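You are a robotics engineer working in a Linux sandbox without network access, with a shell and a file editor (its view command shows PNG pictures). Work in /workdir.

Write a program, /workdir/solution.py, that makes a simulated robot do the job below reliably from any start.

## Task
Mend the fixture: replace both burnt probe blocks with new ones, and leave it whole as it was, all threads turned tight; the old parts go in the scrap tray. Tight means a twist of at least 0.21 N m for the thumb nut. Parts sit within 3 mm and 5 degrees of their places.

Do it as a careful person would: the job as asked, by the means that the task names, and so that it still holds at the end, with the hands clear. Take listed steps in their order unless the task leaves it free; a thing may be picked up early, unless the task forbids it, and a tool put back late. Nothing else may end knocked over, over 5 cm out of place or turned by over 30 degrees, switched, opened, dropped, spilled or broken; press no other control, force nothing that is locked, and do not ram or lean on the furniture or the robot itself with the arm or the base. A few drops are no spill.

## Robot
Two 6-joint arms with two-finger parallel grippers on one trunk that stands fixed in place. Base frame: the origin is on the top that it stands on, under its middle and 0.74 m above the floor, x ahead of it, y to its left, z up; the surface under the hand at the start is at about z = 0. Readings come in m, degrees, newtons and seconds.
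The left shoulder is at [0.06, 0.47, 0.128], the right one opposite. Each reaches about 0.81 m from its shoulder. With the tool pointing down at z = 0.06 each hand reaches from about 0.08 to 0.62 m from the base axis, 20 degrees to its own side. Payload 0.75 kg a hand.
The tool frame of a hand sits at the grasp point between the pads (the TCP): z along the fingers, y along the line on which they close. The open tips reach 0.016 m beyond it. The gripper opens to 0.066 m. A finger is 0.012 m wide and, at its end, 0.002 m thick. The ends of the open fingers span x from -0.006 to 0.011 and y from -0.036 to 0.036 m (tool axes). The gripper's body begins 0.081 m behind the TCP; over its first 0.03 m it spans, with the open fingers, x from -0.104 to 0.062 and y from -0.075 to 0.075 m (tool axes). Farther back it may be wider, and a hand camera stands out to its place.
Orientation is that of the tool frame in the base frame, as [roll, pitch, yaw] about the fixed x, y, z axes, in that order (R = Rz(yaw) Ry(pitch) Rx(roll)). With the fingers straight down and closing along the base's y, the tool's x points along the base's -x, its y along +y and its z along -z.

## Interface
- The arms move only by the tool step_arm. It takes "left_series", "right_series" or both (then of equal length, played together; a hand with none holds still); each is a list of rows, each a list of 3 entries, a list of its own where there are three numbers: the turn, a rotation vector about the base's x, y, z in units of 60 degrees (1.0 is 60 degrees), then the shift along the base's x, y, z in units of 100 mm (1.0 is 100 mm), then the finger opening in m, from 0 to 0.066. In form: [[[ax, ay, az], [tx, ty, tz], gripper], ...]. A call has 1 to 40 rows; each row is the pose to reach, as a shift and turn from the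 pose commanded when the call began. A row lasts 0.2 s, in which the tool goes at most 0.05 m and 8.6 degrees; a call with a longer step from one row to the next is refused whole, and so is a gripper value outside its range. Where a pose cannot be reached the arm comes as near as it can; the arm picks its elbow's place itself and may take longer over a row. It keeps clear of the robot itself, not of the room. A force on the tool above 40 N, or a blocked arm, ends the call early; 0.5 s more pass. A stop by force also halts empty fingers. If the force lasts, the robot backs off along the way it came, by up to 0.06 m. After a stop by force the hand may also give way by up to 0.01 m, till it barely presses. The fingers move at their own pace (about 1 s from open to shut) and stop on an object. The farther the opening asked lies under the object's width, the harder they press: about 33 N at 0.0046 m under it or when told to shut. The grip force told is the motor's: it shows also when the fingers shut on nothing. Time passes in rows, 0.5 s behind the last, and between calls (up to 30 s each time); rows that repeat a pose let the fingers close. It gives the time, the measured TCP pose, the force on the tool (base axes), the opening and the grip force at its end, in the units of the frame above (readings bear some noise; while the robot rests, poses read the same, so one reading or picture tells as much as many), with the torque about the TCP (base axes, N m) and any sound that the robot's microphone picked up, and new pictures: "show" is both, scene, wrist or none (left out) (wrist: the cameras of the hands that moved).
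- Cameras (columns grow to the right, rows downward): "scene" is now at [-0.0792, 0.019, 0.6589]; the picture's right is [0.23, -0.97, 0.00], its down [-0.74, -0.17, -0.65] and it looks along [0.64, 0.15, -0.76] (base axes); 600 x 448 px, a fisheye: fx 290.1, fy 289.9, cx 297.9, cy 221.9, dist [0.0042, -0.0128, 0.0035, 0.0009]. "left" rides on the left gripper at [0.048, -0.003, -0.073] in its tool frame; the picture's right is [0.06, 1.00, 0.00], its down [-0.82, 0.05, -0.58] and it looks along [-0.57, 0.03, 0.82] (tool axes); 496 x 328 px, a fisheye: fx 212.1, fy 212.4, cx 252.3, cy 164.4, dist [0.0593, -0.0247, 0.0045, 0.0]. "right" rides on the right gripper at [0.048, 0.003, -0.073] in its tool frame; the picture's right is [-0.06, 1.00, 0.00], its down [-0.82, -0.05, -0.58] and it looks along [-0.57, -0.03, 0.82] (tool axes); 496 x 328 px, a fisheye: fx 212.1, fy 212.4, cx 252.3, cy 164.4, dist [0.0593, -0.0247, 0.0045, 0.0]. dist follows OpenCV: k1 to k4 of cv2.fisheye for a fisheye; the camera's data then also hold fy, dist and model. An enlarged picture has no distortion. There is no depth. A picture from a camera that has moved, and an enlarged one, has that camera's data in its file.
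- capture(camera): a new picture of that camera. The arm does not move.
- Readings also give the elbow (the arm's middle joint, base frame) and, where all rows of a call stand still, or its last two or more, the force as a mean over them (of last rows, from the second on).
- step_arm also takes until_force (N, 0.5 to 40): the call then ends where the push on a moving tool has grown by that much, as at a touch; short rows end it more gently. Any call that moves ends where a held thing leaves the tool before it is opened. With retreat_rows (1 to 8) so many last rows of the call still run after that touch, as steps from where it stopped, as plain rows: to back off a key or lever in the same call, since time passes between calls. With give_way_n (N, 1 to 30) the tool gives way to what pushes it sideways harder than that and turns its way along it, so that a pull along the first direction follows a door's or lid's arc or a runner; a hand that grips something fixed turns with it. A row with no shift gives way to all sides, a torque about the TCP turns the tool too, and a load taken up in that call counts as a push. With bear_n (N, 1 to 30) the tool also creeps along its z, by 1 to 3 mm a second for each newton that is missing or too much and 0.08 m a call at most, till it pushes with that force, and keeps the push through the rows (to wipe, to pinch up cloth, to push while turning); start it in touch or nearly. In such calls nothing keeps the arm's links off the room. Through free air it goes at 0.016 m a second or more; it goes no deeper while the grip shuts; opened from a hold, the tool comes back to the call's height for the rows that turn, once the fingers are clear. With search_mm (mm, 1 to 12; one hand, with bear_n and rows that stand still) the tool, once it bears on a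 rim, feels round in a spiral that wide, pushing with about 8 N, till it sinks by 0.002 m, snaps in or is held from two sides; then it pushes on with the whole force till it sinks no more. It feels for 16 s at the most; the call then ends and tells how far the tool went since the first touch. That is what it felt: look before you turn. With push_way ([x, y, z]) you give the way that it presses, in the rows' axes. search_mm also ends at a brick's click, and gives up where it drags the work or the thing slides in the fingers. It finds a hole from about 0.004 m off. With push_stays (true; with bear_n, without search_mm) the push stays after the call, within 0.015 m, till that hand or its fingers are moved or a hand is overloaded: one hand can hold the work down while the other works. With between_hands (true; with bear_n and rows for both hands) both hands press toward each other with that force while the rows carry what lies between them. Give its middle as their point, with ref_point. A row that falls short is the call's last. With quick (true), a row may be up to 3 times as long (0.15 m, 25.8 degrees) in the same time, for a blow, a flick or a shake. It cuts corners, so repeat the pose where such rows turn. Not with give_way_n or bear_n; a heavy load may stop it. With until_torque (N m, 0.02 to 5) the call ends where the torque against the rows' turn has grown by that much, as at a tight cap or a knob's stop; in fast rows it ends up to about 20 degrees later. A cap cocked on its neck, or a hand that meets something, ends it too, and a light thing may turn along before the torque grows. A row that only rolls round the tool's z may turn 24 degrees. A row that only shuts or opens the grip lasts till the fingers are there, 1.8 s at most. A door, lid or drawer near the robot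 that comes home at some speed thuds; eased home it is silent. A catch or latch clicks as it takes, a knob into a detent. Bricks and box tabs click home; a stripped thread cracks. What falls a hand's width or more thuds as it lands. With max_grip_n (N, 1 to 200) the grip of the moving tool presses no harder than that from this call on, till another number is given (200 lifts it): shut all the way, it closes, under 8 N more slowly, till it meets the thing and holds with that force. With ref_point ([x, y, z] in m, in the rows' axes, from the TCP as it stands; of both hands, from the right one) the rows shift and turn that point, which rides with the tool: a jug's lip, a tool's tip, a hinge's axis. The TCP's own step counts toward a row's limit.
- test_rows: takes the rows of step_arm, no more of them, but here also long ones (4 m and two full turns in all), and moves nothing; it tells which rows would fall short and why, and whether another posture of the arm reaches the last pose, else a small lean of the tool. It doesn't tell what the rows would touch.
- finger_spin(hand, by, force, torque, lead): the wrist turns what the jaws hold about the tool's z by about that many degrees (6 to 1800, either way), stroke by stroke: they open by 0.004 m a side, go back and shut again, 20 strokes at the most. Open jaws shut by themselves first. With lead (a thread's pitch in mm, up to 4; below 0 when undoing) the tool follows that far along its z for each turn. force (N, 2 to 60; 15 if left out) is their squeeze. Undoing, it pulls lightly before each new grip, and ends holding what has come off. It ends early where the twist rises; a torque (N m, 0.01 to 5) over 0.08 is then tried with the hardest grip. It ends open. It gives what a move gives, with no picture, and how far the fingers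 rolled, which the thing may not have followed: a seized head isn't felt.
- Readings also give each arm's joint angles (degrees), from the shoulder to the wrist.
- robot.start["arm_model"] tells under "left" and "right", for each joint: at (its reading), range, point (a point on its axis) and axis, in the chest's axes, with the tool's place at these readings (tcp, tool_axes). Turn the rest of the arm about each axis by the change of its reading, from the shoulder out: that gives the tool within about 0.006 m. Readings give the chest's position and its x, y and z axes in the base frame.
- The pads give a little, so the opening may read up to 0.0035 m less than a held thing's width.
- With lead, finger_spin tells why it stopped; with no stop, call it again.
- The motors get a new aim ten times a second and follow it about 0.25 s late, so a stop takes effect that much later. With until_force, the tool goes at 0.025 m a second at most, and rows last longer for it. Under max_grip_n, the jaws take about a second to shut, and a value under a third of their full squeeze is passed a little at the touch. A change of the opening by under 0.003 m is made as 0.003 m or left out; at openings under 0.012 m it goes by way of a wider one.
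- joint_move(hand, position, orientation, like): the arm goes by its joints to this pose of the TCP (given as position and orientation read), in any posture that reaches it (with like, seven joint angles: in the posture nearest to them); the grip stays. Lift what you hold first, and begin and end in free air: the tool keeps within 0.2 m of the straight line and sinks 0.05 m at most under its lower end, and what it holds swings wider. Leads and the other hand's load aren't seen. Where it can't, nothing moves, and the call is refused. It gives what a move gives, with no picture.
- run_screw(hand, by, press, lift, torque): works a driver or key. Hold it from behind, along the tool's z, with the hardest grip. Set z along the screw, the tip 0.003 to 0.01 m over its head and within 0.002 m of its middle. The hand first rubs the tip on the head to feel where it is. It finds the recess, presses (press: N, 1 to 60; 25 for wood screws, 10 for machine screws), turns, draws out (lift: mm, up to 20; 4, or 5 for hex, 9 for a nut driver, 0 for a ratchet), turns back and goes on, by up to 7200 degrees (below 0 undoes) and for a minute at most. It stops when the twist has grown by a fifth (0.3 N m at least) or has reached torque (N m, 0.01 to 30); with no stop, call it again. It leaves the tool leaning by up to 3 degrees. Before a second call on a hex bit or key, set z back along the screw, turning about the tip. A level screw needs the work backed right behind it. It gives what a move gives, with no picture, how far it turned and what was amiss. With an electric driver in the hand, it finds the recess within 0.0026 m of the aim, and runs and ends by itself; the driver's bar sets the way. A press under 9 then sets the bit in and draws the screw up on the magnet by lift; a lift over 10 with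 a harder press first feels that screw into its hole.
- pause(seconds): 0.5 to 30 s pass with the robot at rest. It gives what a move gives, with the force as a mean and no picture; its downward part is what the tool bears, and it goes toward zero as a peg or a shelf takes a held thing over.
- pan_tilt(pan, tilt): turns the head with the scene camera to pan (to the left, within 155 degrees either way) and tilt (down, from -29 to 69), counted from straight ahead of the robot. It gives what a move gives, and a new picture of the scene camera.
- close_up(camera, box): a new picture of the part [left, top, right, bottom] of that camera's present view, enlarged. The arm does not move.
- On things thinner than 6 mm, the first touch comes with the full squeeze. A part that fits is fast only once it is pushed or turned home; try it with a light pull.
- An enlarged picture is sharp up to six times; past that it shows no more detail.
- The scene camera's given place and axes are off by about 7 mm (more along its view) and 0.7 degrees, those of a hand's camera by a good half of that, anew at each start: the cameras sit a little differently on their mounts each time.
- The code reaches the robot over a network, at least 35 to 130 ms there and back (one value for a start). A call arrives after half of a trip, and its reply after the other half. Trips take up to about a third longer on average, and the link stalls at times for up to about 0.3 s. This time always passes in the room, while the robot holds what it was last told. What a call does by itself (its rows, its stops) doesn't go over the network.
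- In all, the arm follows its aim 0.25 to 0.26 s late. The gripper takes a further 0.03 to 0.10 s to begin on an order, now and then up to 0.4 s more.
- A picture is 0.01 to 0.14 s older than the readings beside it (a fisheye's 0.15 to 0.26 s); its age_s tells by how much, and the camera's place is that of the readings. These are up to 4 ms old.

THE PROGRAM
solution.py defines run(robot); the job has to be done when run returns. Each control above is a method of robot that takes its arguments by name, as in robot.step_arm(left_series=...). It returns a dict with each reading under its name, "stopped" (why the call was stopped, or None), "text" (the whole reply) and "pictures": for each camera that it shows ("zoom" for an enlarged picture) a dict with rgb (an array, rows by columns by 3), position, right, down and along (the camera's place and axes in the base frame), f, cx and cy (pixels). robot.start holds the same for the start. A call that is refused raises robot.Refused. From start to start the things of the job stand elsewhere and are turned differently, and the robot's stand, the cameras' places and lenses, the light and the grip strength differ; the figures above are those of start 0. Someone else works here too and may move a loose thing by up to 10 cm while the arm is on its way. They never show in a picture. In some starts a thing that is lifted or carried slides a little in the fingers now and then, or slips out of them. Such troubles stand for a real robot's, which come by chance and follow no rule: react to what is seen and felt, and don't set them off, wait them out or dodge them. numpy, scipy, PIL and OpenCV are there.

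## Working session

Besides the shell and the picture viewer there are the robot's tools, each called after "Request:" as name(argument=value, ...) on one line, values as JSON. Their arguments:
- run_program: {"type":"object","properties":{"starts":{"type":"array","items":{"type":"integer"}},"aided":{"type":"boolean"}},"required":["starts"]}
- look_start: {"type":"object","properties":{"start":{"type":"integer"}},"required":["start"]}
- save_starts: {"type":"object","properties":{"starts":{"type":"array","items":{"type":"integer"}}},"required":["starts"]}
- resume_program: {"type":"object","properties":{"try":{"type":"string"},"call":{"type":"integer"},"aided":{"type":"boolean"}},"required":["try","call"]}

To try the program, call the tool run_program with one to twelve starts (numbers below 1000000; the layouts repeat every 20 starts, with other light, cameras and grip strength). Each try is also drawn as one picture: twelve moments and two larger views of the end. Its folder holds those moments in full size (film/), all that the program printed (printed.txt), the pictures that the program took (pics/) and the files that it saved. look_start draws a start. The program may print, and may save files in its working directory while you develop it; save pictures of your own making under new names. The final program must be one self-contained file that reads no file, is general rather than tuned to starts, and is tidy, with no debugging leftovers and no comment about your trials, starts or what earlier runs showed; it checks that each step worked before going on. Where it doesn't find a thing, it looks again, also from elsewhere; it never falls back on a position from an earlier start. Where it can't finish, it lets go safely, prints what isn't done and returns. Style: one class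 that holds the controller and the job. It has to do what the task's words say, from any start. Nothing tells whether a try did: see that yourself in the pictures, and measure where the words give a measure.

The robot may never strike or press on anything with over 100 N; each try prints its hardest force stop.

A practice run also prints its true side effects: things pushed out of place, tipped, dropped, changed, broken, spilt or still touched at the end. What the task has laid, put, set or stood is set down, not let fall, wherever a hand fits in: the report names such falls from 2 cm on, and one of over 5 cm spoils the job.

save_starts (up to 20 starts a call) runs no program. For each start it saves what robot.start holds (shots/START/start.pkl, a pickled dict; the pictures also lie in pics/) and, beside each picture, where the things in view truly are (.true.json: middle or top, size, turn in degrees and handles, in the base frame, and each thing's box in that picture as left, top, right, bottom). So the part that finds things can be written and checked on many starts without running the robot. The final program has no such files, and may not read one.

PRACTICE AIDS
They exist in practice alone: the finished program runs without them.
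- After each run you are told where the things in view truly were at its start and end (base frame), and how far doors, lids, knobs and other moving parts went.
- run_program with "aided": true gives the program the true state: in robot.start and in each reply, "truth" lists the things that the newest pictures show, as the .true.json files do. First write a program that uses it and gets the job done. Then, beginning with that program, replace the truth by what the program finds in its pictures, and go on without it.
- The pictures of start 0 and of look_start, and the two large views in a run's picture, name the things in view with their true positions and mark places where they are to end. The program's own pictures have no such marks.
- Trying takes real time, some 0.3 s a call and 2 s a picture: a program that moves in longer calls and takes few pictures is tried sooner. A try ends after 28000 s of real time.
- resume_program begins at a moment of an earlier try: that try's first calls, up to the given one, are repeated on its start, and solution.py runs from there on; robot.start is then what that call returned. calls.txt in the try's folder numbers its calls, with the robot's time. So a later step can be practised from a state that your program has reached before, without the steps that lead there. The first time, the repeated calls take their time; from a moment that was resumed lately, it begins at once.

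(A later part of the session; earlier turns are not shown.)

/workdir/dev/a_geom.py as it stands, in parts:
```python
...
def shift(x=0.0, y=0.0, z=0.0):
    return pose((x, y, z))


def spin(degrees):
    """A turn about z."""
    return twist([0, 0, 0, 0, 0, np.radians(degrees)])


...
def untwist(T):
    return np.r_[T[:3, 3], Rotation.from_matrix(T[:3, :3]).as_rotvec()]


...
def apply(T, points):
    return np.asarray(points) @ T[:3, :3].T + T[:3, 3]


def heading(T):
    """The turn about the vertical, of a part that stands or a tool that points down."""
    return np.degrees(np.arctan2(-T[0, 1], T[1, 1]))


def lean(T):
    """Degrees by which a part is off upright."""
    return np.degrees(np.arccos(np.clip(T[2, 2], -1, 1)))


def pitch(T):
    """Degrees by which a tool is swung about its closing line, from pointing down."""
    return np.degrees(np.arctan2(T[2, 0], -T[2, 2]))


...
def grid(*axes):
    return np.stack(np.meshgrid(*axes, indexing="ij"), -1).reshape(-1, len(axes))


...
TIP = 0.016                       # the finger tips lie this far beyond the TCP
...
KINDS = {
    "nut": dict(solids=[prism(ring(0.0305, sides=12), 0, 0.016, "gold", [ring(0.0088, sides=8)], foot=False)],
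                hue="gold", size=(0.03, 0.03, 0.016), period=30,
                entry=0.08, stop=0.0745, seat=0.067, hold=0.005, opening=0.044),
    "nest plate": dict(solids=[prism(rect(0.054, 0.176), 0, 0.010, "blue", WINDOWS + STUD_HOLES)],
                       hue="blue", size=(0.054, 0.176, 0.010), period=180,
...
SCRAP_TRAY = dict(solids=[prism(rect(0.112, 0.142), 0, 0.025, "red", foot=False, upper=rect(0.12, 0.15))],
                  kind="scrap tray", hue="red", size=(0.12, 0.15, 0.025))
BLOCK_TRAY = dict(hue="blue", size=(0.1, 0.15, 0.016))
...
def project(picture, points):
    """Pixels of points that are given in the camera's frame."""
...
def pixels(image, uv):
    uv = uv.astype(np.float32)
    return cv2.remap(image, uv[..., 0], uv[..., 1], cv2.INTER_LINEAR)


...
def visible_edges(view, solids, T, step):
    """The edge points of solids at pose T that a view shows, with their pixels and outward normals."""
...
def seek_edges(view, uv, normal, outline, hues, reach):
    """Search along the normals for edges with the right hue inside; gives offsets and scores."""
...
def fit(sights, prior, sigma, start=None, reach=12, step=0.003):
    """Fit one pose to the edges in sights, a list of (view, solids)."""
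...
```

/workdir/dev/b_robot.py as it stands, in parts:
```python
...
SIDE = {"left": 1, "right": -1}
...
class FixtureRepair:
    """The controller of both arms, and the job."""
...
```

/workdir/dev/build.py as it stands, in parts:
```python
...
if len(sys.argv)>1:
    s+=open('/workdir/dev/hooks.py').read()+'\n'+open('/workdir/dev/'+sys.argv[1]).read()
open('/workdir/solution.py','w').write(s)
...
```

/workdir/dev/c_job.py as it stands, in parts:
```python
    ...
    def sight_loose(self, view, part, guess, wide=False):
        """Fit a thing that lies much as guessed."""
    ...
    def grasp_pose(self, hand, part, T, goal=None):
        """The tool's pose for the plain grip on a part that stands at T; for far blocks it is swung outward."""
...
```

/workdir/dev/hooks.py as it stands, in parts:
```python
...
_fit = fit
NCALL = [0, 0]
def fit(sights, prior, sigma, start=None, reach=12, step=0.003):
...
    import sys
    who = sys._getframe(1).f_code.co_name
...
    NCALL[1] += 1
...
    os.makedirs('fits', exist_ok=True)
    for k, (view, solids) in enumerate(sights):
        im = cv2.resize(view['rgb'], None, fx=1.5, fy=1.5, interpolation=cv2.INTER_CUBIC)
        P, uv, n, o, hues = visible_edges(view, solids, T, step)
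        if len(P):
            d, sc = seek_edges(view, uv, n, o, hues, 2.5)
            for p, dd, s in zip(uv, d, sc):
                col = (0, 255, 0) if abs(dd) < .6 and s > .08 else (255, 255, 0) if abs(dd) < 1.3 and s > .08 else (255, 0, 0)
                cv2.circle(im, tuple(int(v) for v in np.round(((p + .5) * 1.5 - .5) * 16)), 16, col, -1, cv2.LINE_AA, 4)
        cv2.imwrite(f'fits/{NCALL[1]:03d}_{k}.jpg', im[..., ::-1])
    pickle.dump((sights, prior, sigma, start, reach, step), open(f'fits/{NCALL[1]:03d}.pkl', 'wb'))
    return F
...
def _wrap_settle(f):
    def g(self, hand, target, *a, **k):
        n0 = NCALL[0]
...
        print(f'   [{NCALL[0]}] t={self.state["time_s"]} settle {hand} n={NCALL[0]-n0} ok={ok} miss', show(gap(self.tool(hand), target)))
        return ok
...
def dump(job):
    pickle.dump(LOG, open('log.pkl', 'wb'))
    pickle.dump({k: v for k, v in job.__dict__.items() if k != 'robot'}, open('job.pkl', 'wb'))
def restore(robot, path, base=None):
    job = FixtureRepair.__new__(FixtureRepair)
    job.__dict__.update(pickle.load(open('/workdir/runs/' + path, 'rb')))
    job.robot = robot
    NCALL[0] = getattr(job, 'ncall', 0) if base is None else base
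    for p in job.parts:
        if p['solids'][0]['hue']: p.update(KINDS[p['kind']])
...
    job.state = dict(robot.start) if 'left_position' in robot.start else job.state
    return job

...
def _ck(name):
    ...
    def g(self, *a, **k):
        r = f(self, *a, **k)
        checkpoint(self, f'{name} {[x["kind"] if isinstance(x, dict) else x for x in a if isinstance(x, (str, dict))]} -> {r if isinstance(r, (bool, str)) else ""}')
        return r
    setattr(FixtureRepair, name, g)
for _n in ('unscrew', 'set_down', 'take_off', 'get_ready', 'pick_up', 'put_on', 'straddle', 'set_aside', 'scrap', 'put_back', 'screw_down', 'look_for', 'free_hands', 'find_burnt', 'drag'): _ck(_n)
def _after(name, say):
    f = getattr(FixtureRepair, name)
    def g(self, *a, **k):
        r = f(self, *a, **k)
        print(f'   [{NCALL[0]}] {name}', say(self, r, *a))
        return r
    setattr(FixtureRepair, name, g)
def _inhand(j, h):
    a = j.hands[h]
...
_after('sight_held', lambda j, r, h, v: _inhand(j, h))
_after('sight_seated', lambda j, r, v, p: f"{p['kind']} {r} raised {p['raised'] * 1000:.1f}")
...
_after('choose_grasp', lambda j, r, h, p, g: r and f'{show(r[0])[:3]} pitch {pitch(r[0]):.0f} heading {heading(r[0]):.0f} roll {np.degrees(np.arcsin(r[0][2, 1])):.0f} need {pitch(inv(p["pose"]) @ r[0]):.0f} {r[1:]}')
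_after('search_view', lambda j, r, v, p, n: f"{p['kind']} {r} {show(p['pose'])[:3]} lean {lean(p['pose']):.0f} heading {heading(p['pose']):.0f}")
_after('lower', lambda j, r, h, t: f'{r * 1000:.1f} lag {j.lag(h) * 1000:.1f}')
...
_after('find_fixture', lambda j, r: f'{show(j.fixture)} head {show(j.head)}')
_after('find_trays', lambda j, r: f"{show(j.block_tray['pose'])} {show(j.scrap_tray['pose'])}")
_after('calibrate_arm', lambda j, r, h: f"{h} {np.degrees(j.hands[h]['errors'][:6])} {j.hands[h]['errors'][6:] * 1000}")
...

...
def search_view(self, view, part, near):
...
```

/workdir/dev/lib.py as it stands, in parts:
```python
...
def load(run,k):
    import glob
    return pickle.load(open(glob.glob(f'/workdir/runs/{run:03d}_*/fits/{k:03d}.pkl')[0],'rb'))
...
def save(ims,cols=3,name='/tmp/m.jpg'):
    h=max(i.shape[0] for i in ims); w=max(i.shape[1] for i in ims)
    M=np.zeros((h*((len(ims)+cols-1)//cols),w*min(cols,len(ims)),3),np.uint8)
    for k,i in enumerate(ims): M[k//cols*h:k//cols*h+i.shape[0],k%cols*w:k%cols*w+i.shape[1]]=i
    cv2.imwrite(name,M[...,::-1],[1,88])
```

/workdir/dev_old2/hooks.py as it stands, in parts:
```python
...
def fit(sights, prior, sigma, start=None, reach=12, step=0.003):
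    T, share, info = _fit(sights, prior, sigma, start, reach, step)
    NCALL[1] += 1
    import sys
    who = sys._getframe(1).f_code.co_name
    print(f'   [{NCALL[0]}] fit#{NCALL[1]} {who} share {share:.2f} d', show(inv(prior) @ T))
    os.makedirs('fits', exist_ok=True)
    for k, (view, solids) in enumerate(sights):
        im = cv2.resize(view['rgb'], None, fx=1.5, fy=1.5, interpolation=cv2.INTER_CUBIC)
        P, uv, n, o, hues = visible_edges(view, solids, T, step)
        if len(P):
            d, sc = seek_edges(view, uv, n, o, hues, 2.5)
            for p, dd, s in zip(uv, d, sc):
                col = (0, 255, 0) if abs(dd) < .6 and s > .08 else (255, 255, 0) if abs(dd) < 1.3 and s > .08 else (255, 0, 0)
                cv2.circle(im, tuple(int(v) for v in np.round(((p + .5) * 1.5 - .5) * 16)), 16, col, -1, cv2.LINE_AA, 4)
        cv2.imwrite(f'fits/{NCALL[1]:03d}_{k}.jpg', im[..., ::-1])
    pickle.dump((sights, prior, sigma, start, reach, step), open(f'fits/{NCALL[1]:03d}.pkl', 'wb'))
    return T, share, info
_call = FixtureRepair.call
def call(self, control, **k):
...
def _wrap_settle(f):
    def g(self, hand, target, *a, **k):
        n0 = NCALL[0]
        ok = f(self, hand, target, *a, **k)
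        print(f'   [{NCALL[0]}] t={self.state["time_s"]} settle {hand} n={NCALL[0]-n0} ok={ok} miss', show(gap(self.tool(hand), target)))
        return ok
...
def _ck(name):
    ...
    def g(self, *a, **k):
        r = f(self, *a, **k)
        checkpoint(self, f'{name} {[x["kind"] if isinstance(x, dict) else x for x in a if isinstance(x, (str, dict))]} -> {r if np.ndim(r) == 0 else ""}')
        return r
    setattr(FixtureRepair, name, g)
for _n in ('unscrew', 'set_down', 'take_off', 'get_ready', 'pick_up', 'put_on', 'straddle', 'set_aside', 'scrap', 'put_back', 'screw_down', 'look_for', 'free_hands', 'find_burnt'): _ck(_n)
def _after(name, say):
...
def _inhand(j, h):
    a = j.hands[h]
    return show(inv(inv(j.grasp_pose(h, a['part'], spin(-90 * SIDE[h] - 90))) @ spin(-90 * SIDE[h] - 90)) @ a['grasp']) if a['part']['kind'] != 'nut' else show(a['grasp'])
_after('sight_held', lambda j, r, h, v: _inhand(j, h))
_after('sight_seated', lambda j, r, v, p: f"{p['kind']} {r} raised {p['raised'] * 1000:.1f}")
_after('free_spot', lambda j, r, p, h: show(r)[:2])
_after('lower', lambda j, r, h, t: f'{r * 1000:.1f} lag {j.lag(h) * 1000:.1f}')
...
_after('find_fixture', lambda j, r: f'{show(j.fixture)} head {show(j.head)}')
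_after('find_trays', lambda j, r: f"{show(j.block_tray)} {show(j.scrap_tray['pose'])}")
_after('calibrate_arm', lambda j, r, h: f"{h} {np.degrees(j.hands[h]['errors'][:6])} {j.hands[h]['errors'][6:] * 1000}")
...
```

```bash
        middle, easy = apply(T, part["solids"][0]["middle"]), self.bearing(hand, T)
        floor = min(apply(T, corners(part["solids"]))[:, 2].min(), TRAY_FLOOR)
        for turn in range(0, 180, {"nut": 30, "block": 90, "burnt block": 90}.get(part["kind"], 180)):
            line = (T @ spin(turn))[:3, 0]
            if abs(line[2]) > 0.6:
                continue
            line = line * np.sign(line @ spin(easy)[:3, 1] + 1e-9)
            down = (line[2] * line - [0, 0, 1]) / np.sqrt(1 - line[2] ** 2)
            square = pose(middle, np.c_[np.cross(line, down), line, down])
            opening = min(part["size"][int(turn == 90)] + 0.014, 0.066)
            for angle, depth in grid(span(SWING, SWING / 4), [0.006, 0.0035, 0.001, -0.0015]):
                G = square @ swing(angle) @ shift(z=depth) @ inv(TIPS)
                need = abs(pitch(inv(T) @ G))
                if apply(G, hull_points(opening))[:, 2].min() > floor:
                    yield (1.5 * max(need - SWING, 0) + 0.3 * need + 0.2 * abs(angle) + 30 * abs(line[2])
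                           - 2000 * depth, G, opening)

    def choose_grasp(self, hand, part, goal):
        """The tool's pose and opening for a loose part, and whether that is the plain grip; None without room."""
        solids = self.obstacles(part)

        def room(G, opening):
            points = hull_points(opening)
            return clearance(apply(G, np.r_[points, points - [0, 0, 0.035]]), solids)

        G = self.grasp_pose(hand, part, part["pose"], goal)
        if lean(part["pose"]) < ASKEW and room(G, part["opening"]) > 0.001:
            return G, part["opening"], True
        ranked = []
        for cost, G, opening in self.odd_grasps(hand, part):
            spare = room(G, opening)
            if spare > (0.001 if "plate" in part["kind"] else -0.003):
                ranked.append((cost + 8000 * max(0.004 - spare, 0), G, opening))
        for _, G, opening in sorted(ranked, key=lambda entry: entry[0]):
            if all(self.solve(hand, P)[1] < 0.001 for P in (G, at_height(G @ shift(z=-0.035), TRAVEL))):
                return G, opening, False
        return None

    # -- handling

    def holds(self, hand, part):
        fits = any(-0.006 < self.width(hand) - size < 0.003 for size in part["size"][:2])
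        return fits and self.state[hand + "_finger_force"] > 8

    def take_hold(self, hand, part, T):
        """Shut the fingers on the part at T; they bring it square and into their middle."""
        self.grip(hand, 0.0)
        if not self.holds(hand, part):
            raise Trouble(f"the fingers missed the {part['kind']}")
        grasp, middle = inv(self.tool(hand)) @ T, part["solids"][0]["middle"]
        line = grasp[1, :3]
        k = abs(line[:2]).argmax()
        turn = np.cross(np.eye(3)[k] * np.sign(line[k]), line) / np.sinc(np.arccos(min(abs(line[k]), 1)) / np.pi)
        grasp = grasp @ twist(np.r_[middle, turn]) @ pose(-middle)
        grasp[1, 3] -= apply(grasp, middle)[1]
        self.hands[hand].update(part=part, grasp=grasp)
        part.update(fitted=False, pose=T, seen=False)

    def let_go(self, hand, part):
        """Ease off any push, open the fingers and lift them clear."""
        self.lift(hand, max(self.lag(hand), 0), 1)
        self.hands[hand]["part"] = None
        self.grip(hand, part["opening"])
        self.lift(hand, 0.035, 6)

    def lag(self, hand):
        """How far something keeps the tool above the place where it would hang."""
        return gap(self.reading(hand), self.hands[hand]["rest"])[2]

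    def sink(self, hand, depth, fade=8):
        self.shake(hand, np.r_[0, 0, -depth, 0, 0, 0], 0.002, fade)

    def lower(self, hand, target):
        """Go down till what is held rests; gives how far the tool stayed above the target."""
        self.shake(hand, self.way_to(hand, shift(z=-0.005) @ target), 0.002, 10)
        for _ in range(3):
            if self.lag(hand) < TOUCH:
                self.sink(hand, 0.004)
        return gap(self.tool(hand), target)[2]

    def feel(self, hand, first, turn):
        """Press lightly and slide to and fro in four directions, till what is held drops into its place."""
        k = np.arange(1, 37)
        angle = np.radians(first + 45 * ((k - 1) // 8))
        slide = 0.003 * np.sin(k * np.pi / 4) * (k <= 32)
        path = np.zeros((36, 6))
        path[:, :3] = np.c_[slide * np.cos(angle), slide * np.sin(angle), np.full(36, self.lag(hand) - TOUCH - 0.0015)]
        path[:, 5] = np.radians(turn) * np.sin(k * np.pi / 16) * (k <= 32)
        self.dither(hand, path, np.r_[np.full(28, 2.0), np.linspace(2, 0, 8)])

    def insert(self, hand, target):
        """Work the held part down toward the target in short steps, feeling round where it catches."""
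        felt = 0
        for _ in range(14):
            left = gap(self.tool(hand), target)[2]
            if self.lag(hand) < TOUCH:
                self.sink(hand, np.clip(left, 0, 0.003) + TOUCH + 0.002 - self.lag(hand))
            elif left < 0.0025 or felt == 3:
                break
            else:
                self.feel(hand, 22 * felt, (0, 1.3, -1.3)[felt])
                felt += 1

    def set_down(self, hand, T):
        """Stand the held part at T; one that is held askew tips onto its foot as it is let go."""
        arm = self.hands[hand]
        part = arm["part"]
        self.go(hand, shift(z=0.045) @ self.landing_pose(hand, T))
        self.sight_held(hand, self.hand_view(hand))
        target = self.landing_pose(hand, T)
        self.settle(hand, shift(z=0.01) @ target, 0.003, 0.003, pace=0.008)
        if self.lower(hand, target) > 0.009:
            self.mat[mark(np.zeros_like(self.mat), T, rect(*part["size"][:2])) > 0] = 0
            raise Trouble(f"something is in the way of the {part['kind']}")
        part.update(pose=at_height(level(self.tool(hand) @ arm["grasp"]), T[2, 3]), seen=True)
        self.let_go(hand, part)

    def drag(self, hand, plate):
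        """Hook the shut fingers into a plate's middle window and draw it into the open."""
        self.survey()
        T = plate["pose"]
        spot = self.free_spot(plate, [hand], T)
        hook = self.grasp_pose(hand, plate, pose(apply(T, (0, 0, 0.006)) - [0, 0, 0.006]) @ spin(heading(T)))
        self.hands[hand]["opening"] = 0.0
        self.go(hand, shift(z=0.04) @ hook)
        self.settle(hand, shift(z=0.018) @ hook, 0.002, 0.003, pace=0.008)
        self.sink(hand, 0.02)
        self.shake(hand, np.r_[spot[:2, 3] - T[:2, 3], -max(T[2, 3], 0), 0, 0, 0])
        self.lift(hand, 0.045, 8)
        plate["pose"] = spot @ spin(heading(T))

    def pick_up(self, hand, part, goal):
        """Lift a loose part that is to go to the goal; gives whether the grip is the plain one."""
        arm = self.hands[hand]
        for _ in range(3):
            arm["opening"] = 0.066
            T = part["pose"]
            self.go(hand, at_height(self.grasp_pose(hand, part, T, goal), 0.11 + 0.7 * T[2, 3]))
            if not self.search_view(self.hand_view(hand), part, T):
                raise Trouble(f"the {part['kind']} isn't where it was")
            choice = self.choose_grasp(hand, part, goal)
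            if choice or "plate" not in part["kind"] or part["pose"][2, 3] > 0.03:
                break
            self.drag(hand, part)
        if not choice:
            raise Trouble(f"the fingers have no room at the {part['kind']}")
        G, arm["opening"], plain = choice
        self.go(hand, G @ shift(z=-0.035))
        self.settle(hand, G @ shift(z=-0.019), 0.002, 0.003, pace=0.008)
        T, share = self.sight_loose(self.hand_view(hand), part, part["pose"])[:2]
        if share < 0.6:
            raise Trouble(f"the {part['kind']} isn't where it was")
        self.settle(hand, T @ inv(part["pose"]) @ G, 0.0007, 0.0012)
        if plain and "plate" in part["kind"]:  # the tips go right down to the mat
            self.sink(hand, 0.0025)
        self.take_hold(hand, part, T)
        self.lift(hand, 0.04, 8)
        return plain

    def reach_seat(self, hand, part, deeper=0.0):
        """Bring the open fingers round a part that is on the fixture."""
        G = self.grasp_pose(hand, part, self.where(part))
        self.hands[hand]["opening"] = part["opening"]
        self.go(hand, at_height(G, max(0.115, G[2, 3] + 0.03)))
        self.sight_fixture(hand, self.hand_view(hand))
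        self.settle(hand, shift(z=part["size"][2] - part["hold"] + 0.006) @ G, 0.0015, 0.003, pace=0.008)
        if not self.sight_fixture(hand, self.hand_view(hand)):
            raise Trouble("the fixture can't be made out")
        self.settle(hand, shift(z=-deeper) @ G, 0.0007, 0.0012)
        return G

    def take_off(self, hand, part):
        """Lift a plate or a block off the fixture."""
        self.reach_seat(hand, part, 0.0025 * ("plate" in part["kind"]))
        self.take_hold(hand, part, self.where(part))
        self.lift(hand, part["entry"] + 0.017 - part["seat"], 16)

    def put_on(self, hand, part):
        """Lower the held part into its place; it is let go only when it has got there."""
        arm = self.hands[hand]
        home = at_height(self.seat(part), part["stop"])
        above = shift(z=part["entry"] + 0.006 - part["stop"])
        self.go(hand, at_height(self.carry_pose(hand, home), TRAVEL))
        self.sight_held(hand, self.hand_view(hand))
        for _ in range(3):
            if abs(pitch(self.carry_pose(hand, home))) > 24:
                raise Trouble(f"the {part['kind']} has swung in the fingers")
            self.settle(hand, shift(z=0.004) @ above @ self.carry_pose(hand, home), 0.002, 0.003, pace=0.006)
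            view = self.hand_view(hand)
            self.sight_held(hand, view)
            if "plate" not in part["kind"]:  # a plate hides the base
                self.sight_fixture(hand, view)
            self.settle(hand, above @ self.carry_pose(hand, home), 0.0005, 0.0025)
            self.insert(hand, self.carry_pose(hand, home))
            self.sight_held(hand, self.hand_view(hand))
            if gap(self.tool(hand) @ arm["grasp"], home)[2] < 0.003:
                part.update(fitted=True, raised=part["stop"] - part["seat"])
                return self.let_go(hand, part)
            self.lift(hand, self.way_to(hand, above @ self.carry_pose(hand, home))[2], 10)
        raise Trouble(f"the {part['kind']} doesn't go into its place")

    def check_seat(self, hand, part, height):
        """See that a part is at its place, no higher than this."""
        view = self.hand_view(hand)
        if not (self.sight_fixture(hand, view) and self.sight_seated(view, part)):
            raise Trouble(f"the {part['kind']} isn't seen at its place")
        if part["seat"] + part["raised"] > height + 0.003:
            raise Trouble(f"the {part['kind']} stands too high")

    # -- the nuts

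    def straddle(self, hand, nut, angle):
        """Put the open fingers round a nut on its stud, with the wrist at the start of a stroke."""
        G = self.reach_seat(hand, nut)
        self.learn_sag(hand, angle)
        self.settle(hand, pose(G[:3, 3]) @ spin(heading(self.tool(hand))) @ DOWN, 0.0007, 0.0012)

    def roll_back(self, hand, nut, angle):
        """Open the fingers and turn them round the nut, keeping them at its height."""
        off = gap(self.grasp_pose(hand, nut, self.where(nut)), self.tool(hand))[2]
        self.roll(hand, angle, nut["opening"], np.clip(off, -0.0015, 0.0015))

    def unscrew(self, hand, nut):
        """Turn a nut off its stud stroke by stroke; a light pull tells when it is free."""
        self.straddle(hand, nut, HIGH)
        for _ in range(14):
            self.roll_back(hand, nut, HIGH)
            self.roll(hand, LOW, 0.0, LEAD)
            if not self.holds(hand, nut):
                raise Trouble("the fingers missed the nut")
            nut["raised"] = min(nut["raised"] + LEAD, 0.008)
            if nut["raised"] > 0.007:
                before = self.tool(hand)
                self.shake(hand, np.r_[0, 0, 0.008, 0, 0, 0])
                lifted = gap(self.tool(hand), before)[2]
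                if lifted > 0.0045:
                    self.take_hold(hand, nut, shift(z=lifted) @ self.where(nut))
                    self.rise(hand)
                    self.roll(hand, 0)
                    return
                self.lift(hand, -0.008, 1)
        raise Trouble("a nut doesn't come off")

    def tighten(self, hand, nut):
        """Turn a nut on in small steps till the wrist bears the full twist; gives whether it does."""
        self.roll_back(hand, nut, LOW)
        self.grip(hand, 0.0)
        for _ in range(24):
            self.roll(hand, self.wrist(hand) + 3)
            if not self.holds(hand, nut):
                raise Trouble("the nut slipped out of the fingers")
            torques = [self.state[hand + "_wrist_torque"][2]]
            while len(torques) < 4 and np.mean(torques) > TWIST - 0.04:
                torques.append(self.call("pause", seconds=0.5)[hand + "_wrist_torque"][2])
            if np.mean(torques) > TWIST:
                return True
        return False

    # -- the steps of the job

    def fetch(self, part, goal=None):
        """Get a part into a hand that reaches the goal, by way of the mat if need be; gives that hand."""
        reach = REACH + 0.03 * ("block" in part["kind"])
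        for _ in range(6):
            T = self.where(part)
            to = T if goal is None else goal
            if max(self.radius(self.nearer(P), P) for P in (T, to)) > reach:
                raise Trouble(f"the {part['kind']} or its goal is out of reach")
            hand = min(SIDE, key=lambda h: max(self.radius(h, T), self.radius(h, to)) + 0.002 * SIDE[h])
            if self.radius(hand, T) > reach or lean(T) > ASKEW:
                hand = self.nearer(T)
            direct, plain = self.radius(hand, to) <= reach, True
            self.use(hand)
            if not part["fitted"]:
                plain = self.pick_up(hand, part, to if direct else T)
            elif part["kind"] == "nut":
                self.unscrew(hand, part)
            else:
                self.take_off(hand, part)
            if direct and (plain or goal is None or part["kind"] == "burnt block"):
                return hand
            self.set_down(hand, self.free_spot(part, [hand] if direct else SIDE))
        raise Trouble(f"the {part['kind']} can't be stood up")

    def set_aside(self, part):
        self.survey()
        hand = self.fetch(part)
        self.set_down(hand, self.free_spot(part, [hand]))

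    def scrap(self, block):
        """Stand a burnt block in its half of the scrap tray."""
        tray = self.scrap_tray
        self.survey()
        if not self.scrapped(block):
            hand = self.fetch(block, tray["pose"])
            if not any(self.search_view(self.look_at(hand, tray["pose"], z), tray, tray["pose"]) for z in (0.15, 0.2)):
                raise Trouble("the scrap tray isn't where it was")
            spots = [at_height(level(tray["pose"] @ shift(0, y)), TRAY_FLOOR) for y in (-0.03, 0.03)]
            others = [p["pose"] for p in self.loose_parts(block) if p["kind"] == block["kind"]] or [self.fixture]
            self.set_down(hand, max(spots, key=lambda T: min(distance(T, P) for P in others)))
        view = self.look_at(self.nearer(tray["pose"]), tray["pose"])
        if not (self.search_view(view, tray, tray["pose"]) and self.search_view(view, block, block["pose"])
                and self.scrapped(block)):
            raise Trouble("the burnt block isn't seen in the scrap tray")

    def scrapped(self, block):
        x, y, z = apply(inv(self.scrap_tray["pose"]) @ self.where(block), block["solids"][0]["middle"])
        return not block["fitted"] and abs(x) < 0.042 and abs(y) < 0.057 and z < 0.028

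    def put_back(self, part):
        if not part["fitted"] or part["seat"] + part["raised"] > part["stop"] + 0.003:
            self.survey()
            hand = self.fetch(part, self.seat(part))
            self.put_on(hand, part)
            self.check_seat(hand, part, part["stop"])

    def screw_down(self, nut):
        """Put a nut on its stud, run it down till it meets the plate, and tighten it."""
        self.put_back(nut)
        hand = self.nearer(self.seat(nut))
        self.use(hand)
        self.straddle(hand, nut, LOW)
        for stroke in range(11):
            self.roll_back(hand, nut, LOW)
            push = 0.003 * (stroke == 0)
            reply = self.roll(hand, HIGH, 0.0, -LEAD - push, 22 if nut["raised"] > 0.003 else 11, until_torque=0.12)
            nut["raised"] = max(nut["raised"] - LEAD, 0)
            if reply["stopped"] and self.tighten(hand, nut):
                self.let_go(hand, nut)
                self.roll(hand, 0)
                return self.check_seat(hand, nut, nut["seat"] - 0.001)
        raise Trouble("a nut doesn't take its thread")

    def free_hands(self):
        """Draw both hands back from the work, and stand what they still hold on the mat."""
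        for hand, arm in self.hands.items():
            part = arm["part"]
            if part and not self.holds(hand, part):
                part["pose"] = at_height(level(self.tool(hand) @ arm["grasp"]), 0)
                arm["part"] = part = None
            if part:
                self.rise(hand)
                self.set_down(hand, self.free_spot(part, [hand]))
            else:
                if arm["opening"] == 0 and self.width(hand) > 0.004:
                    self.grip(hand, min(self.width(hand) + 0.014, 0.066))
                self.rise(hand)
                self.grip(hand, 0.066)
            if abs(self.wrist(hand)) > 100:
                self.roll(hand, 0)

    def attempt(self, step, part, tries=8):
        """Do a step; after any trouble free the hands, find the part anew and do the step again."""
        for count in range(tries):
            try:
                if count:
                    self.free_hands()
                    self.look_for(part)
                return step(part)
            except Trouble as trouble:
                print(f"Trouble with the {part['kind']}: {trouble}.")
        raise Trouble(f"the {part['kind']} couldn't be dealt with in {tries} tries")

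    def get_ready(self):
        for hand in SIDE:
            self.calibrate_camera(hand)
        self.find_fixture()
        self.find_trays()
        for hand in SIDE:
            self.calibrate_arm(hand)

    def mend(self):
        """Do the job, and keep the list of what is still to do."""
        nuts = [self.add_part("nut", y) for y in STUDS]
        plates = [self.add_part(kind, 0) for kind in ("nest plate", "guide plate")]
        blocks = [self.add_part("block", y) for y in POCKETS]
        for block in blocks:  # their colours aren't known yet
            block["solids"] = unseen(block["solids"])
        self.get_ready()
        for part in nuts + plates:
            self.attempt(self.set_aside, part)
        self.to_do.pop(0)
        burnt = self.find_burnt(blocks)
        for block in burnt:
            self.attempt(self.scrap, block)
        self.to_do.pop(0)
        for block in burnt[::-1]:
            new = self.add_part("block", block["place"][1, 3], at_height(self.block_tray["pose"], TRAY_FLOOR))
            self.attempt(self.put_back, new)
        self.to_do.pop(0)
        for plate in plates[::-1]:
            self.attempt(self.put_back, plate)
        self.to_do.pop(0)
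        for nut in nuts:
            self.attempt(self.screw_down, nut)
        self.to_do.pop(0)

    def run(self):
        try:
            self.mend()
            print("The fixture is mended.")
        except Trouble as trouble:
            print(f"Giving up: {trouble}. Not done: {'; '.join(self.to_do)}.")
        for _ in range(3):
            try:
                self.free_hands()
                for hand in SIDE:
                    self.park(hand)
                return
            except Trouble as trouble:
                print(f"Trouble in clearing the hands: {trouble}.")


def run(robot):
    FixtureRepair(robot).run()
E
python3 - <<'E'
p='/workdir/dev/b_robot.py'; s=open(p).read()
def rep(a,b):
    global s
    assert s.count(a)==1,(s.count(a),a)
    s=s.replace(a,b)
rep('''        self.parts = []
''','''        self.parts = []
        self.to_do = ["take the nuts and plates off", "put the burnt blocks in the scrap tray",
                      "fit the new blocks", "put the plates back", "screw the nuts down tight"]
''')
rep('''GAZES = (''','''ASKEW = 4                         # degrees of lean from which a part doesn't count as standing
TOUCH = 0.004                     # the tool trails its aim by this much when it presses on something
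GAZES = (''')
s=s.rstrip('\n')+'\n'
open(p,'w').write(s)
p='/workdir/dev/a_geom.py'; s=open(p).read()
rep('''DOWN = np''','''TIPS = shift(0.0037, 0, TIP)      # their middle, in the tool frame
DOWN = np''')
rep('def hull_points(opening):','@lru_cache\ndef hull_points(opening):')
rep('from collections import namedtuple\n','from collections import namedtuple\nfrom functools import lru_cache\n')
open(p,'w').write(s)
E
python3 - <<'E'
exec(open('/workdir/dev/a_geom.py').read())
np.set_printoptions(precision=4,suppress=True)
# old grasp pose vs new
turn,tilt=70,15
old=spin(turn)@twist([0,0,0,0,-np.radians(tilt),0])@shift(.0037,0,TIP)@DOWN
new=spin(turn)@DOWN@swing(-tilt)@inv(TIPS)
print(abs(old-new).max(),pitch(new),heading(new),pitch(DOWN@swing(120)))
E
```

```text
0.0 -14.999999999999998 70.0 119.99999999999999
```

```bash
cd /workdir
python3 - <<'E'
p='/workdir/dev/hooks.py'; s=open(p).read()
def rep(a,b):
    global s
    assert s.count(a)==1,(s.count(a),a)
    s=s.replace(a,b)
rep('''    T, share, info = _fit(sights, prior, sigma, start, reach, step)
    NCALL[1] += 1
    import sys
    who = sys._getframe(1).f_code.co_name
    print(f'   [{NCALL[0]}] fit#{NCALL[1]} {who} share {share:.2f} d', show(inv(prior) @ T))
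''','''    F = _fit(sights, prior, sigma, start, reach, step)
    T, share = F[:2]
    import sys
    who = sys._getframe(1).f_code.co_name
    if who == '<genexpr>': return F
    NCALL[1] += 1
    print(f'   [{NCALL[0]}] fit#{NCALL[1]} {who} share {share:.2f} d', show(inv(prior) @ T), *([show(T)[:3].round(), f'lean {lean(T):.0f} merit {F.merit:.2f}'] if who == 'sight_loose' else []))
''')
rep("    return T, share, info\n","    return F\n")
rep('''        ok = f(self, hand, target, *a, **k)
''','''        f(self, hand, target, *a, **k); ok = True
''')
rep('''-> {r if np.ndim(r) == 0 else ""}')''','''-> {r if isinstance(r, (bool, str)) else ""}')''')
rep("'free_hands', 'find_burnt')","'free_hands', 'find_burnt', 'drag')")
rep('''{show(j.block_tray)}''','''{show(j.block_tray['pose'])}''')
rep('''    return show(inv(inv(j.grasp_pose(h, a['part'], spin(-90 * SIDE[h] - 90))) @ spin(-90 * SIDE[h] - 90)) @ a['grasp']) if a['part']['kind'] != 'nut' else show(a['grasp'])''',
'''    g = inv(a['grasp']) @ (TIPS if a['part']['kind'] != 'nut' else shift(z=TIP))
    return f"tips in part {show(g)[:3]} pitch {pitch(g):.1f} heading {heading(g):.1f}"''')
rep('''    job.state = dict(robot.start)''','''    if not hasattr(job, 'random'):
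        job.random = np.random.default_rng(0); job.to_do = ['x'] * 5
        job.block_tray = dict(BLOCK_TRAY, pose=job.block_tray, seen=True)
        for a in job.hands.values(): a['doubt'] = np.inf
    job.state = dict(robot.start)''')
rep("_after('free_spot', lambda j, r, p, h: show(r)[:2])","_after('free_spot', lambda j, r, *a: show(r)[:2])\n_after('choose_grasp', lambda j, r, h, p, g: r and f'{show(r[0])[:3]} pitch {pitch(r[0]):.0f} heading {heading(r[0]):.0f} roll {np.degrees(np.arcsin(r[0][2, 1])):.0f} need {pitch(inv(p[\"pose\"]) @ r[0]):.0f} {r[1:]}')\n_after('search_view', lambda j, r, v, p, n: f\"{p['kind']} {r} {show(p['pose'])[:3]} lean {lean(p['pose']):.0f} heading {heading(p['pose']):.0f}\")")
s+='''
_search = FixtureRepair.search_view
def search_view(self, view, part, near):
    os.makedirs('views', exist_ok=True)
    pickle.dump((view, dict(part), near, {k: v for k, v in self.__dict__.items() if k not in ('robot', 'state', 'lens', 'mat', 'tall')}), open(f'views/{NCALL[0]}_{part["kind"][:5]}.pkl', 'wb'))
    return _search(self, view, part, near)
FixtureRepair.search_view = search_view
'''
open(p,'w').write(s)
E
cat > dev/full.py <<'E'
def run(robot):
    import contextlib
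    j=FixtureRepair(robot)
    class Tee:
        def __init__(s): s.f=open('log.txt','w'); s.keep=[]
        def write(s,t): s.f.write(t); s.f.flush(); s.keep.append(t)
        def flush(s): pass
    tee=Tee()
    try:
        with contextlib.redirect_stdout(tee): j.run()
    finally:
        dump(j)
        print('\n'.join(l[:110] for l in ''.join(tee.keep).split('\n') if l.startswith(('Trouble','Giving','The fixture')))[-700:])
E
cat > /tmp/t5.py <<'E'
import pickle,glob,re,time,os
os.chdir('/tmp')
exec(open('/workdir/dev/a_geom.py').read()+open('/workdir/dev/b_robot.py').read()+open('/workdir/dev/c_job.py').read())
np.set_printoptions(precision=1, suppress=True, linewidth=170)
def show(T):
    v = untwist(T); return np.round(np.r_[v[:3] * 1000, np.degrees(v[3:])], 1)
def L(run,k): return pickle.load(open(f'/workdir/runs/{run}/fits/{k:03d}.pkl','rb'))
def job(run,ck):
    j=FixtureRepair.__new__(FixtureRepair); j.__dict__.update(pickle.load(open(f'/workdir/runs/{run}/ck/{ck}.pkl','rb'))); return j
j=job('024_start15',326); j.parts=[]
for k,kind,near in ((88,'guide plate',(.25,-.07)),(97,'guide plate',(.15,-.09)),(97,'nut',(.15,-.09)),(55,'block',(.224,-.366)),(73,'block',(.224,-.366)),(72,'block',(.275,-.02)),(88,'block',(.275,-.02)),(54,'burnt block',(.355,.25)),(54,'burnt block',(.355,.19)),(54,'scrap tray',(.355,.19))):
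    v=L('024_start15',k)[0][0][0]; part=dict(KINDS.get(kind,SCRAP_TRAY),kind=kind,seen=False,fitted=False,pose=np.eye(4))
    t=time.time(); ok=j.search_view(v,part,shift(*near))
    print(k,kind,ok,show(part['pose'])[:3],f"lean {lean(part['pose']):.0f} head {heading(part['pose']):.0f} share %.2f merit %.2f {time.time()-t:.1f}s"%j.sight_loose(v,part,part['pose'])[1:3])
E
python3 /tmp/t5.py
```

```text
88 guide plate True [152.7 -92.   13.8] lean 8 head -171 share 1.00 merit 0.89 0.6s
97 guide plate True [151.8 -92.7  14.8] lean 8 head -171 share 0.99 merit 0.90 0.7s
97 nut False [0. 0. 0.] lean 0 head -0 share 0.00 merit 0.00 0.0s
55 block True [ 221.6 -332.5    2.7] lean 0 head -175 share 0.84 merit 0.72 5.7s
73 block True [ 227.4 -392.3    3.7] lean 0 head -175 share 0.88 merit 0.74 2.9s
72 block True [275.6 -12.2  29.6] lean 0 head 180 share 0.97 merit 0.82 4.8s
88 block True [280.1 -75.9  18.7] lean 0 head 177 share 0.83 merit 0.70 4.8s
54 burnt block False [0. 0. 0.] lean 0 head -0 share 0.00 merit 0.00 2.0s
54 burnt block False [0. 0. 0.] lean 0 head -0 share 0.00 merit 0.00 2.2s
54 scrap tray True [355.5 224.8  -1. ] lean 0 head -179 share 0.94 merit 0.78 0.6s
```

```bash
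cd /workdir && cat > /tmp/t6.py <<'E'
exec(open('/workdir/dev/lib.py').read())
def L(run,k): return pickle.load(open(f'/workdir/runs/{run}/fits/{k:03d}.pkl','rb'))
def wire(view,solids,T,half=45,scale=6):
    c=project(view,apply(inv(view['camera'])@T,(0,0,.018))).astype(int); x0,y0=np.maximum(c-half,0)
    im=cv2.resize(view['rgb'][y0:y0+2*half,x0:x0+2*half],None,fx=scale,fy=scale,interpolation=cv2.INTER_CUBIC)
    im=np.clip(im*1.6,0,255).astype(np.uint8)
    P,uv,n,o,hues=visible_edges(view,solids,T,.002)
    d,sc=seek_edges(view,uv,n,o,hues,2.5)
    for p,dd,s in zip(uv,d,sc):
        col=(0,255,0) if abs(dd)<1.3 and s>.08 else (255,0,255)
        cv2.circle(im,tuple(int(v) for v in np.round(((p-[x0,y0]+.5)*scale-.5)*16)),24,col,-1,cv2.LINE_AA,4)
    return im
ims=[]
for run,k in (('024_start15',54),('024_start15',43),('024_start15',51),('024_start9',43),('024_start9',54),('024_start15',55)):
    sights,prior,sigma,start,reach,step=L(run,k)
    v,s=sights[0]
    T=fit(sights,prior,sigma,step=.002).pose
    m=KINDS['burnt block' if s[0]['hue']=='brown' else 'block']['solids']
    F=fit([(v,m)],T,sigma,reach=4,step=.002); print(run,k,F.share,F.merit)
    pin=project(v,apply(inv(v['camera'])@T,grid([-.008,0,.008],[-.004,.004],[.022,.026])));top=project(v,apply(inv(v['camera'])@T,grid([-.014,.014],[-.004,.004],[.018])))
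    print('  pin',np.median(pixels(v['rgb'],pin[None])[0],0),'top',np.median(pixels(v['rgb'],top[None])[0],0))
    ims.append(wire(v,m,F.pose,*((60,4.5) if k in (43,51) else ())))
save(ims)
E
python3 /tmp/t6.py
```

```text
024_start15 54 0.90234375 0.7804054054054054
  pin [23.5 10.   5. ] top [99.5 73.5 53.5]
024_start15 43 0.8755980861244019 0.7349397590361446
  pin [15.5 12.   8.5] top [79.5 60.5 47.5]
024_start15 51 0.5701754385964912 0.48507462686567165
  pin [18.5 13.  11. ] top [60.  44.5 35.5]
024_start9 43 0.8325991189427313 0.7078651685393258
  pin [12.   8.5  5.5] top [57.  40.5 29.5]
024_start9 54 0.8513513513513513 0.7213740458015268
  pin [218.  195.5 146.5] top [255. 255. 250.]
024_start15 55 0.8523206751054853 0.7292418772563177
  pin [173.5 141.5  80.5] top [220.  207.  181.5]
```

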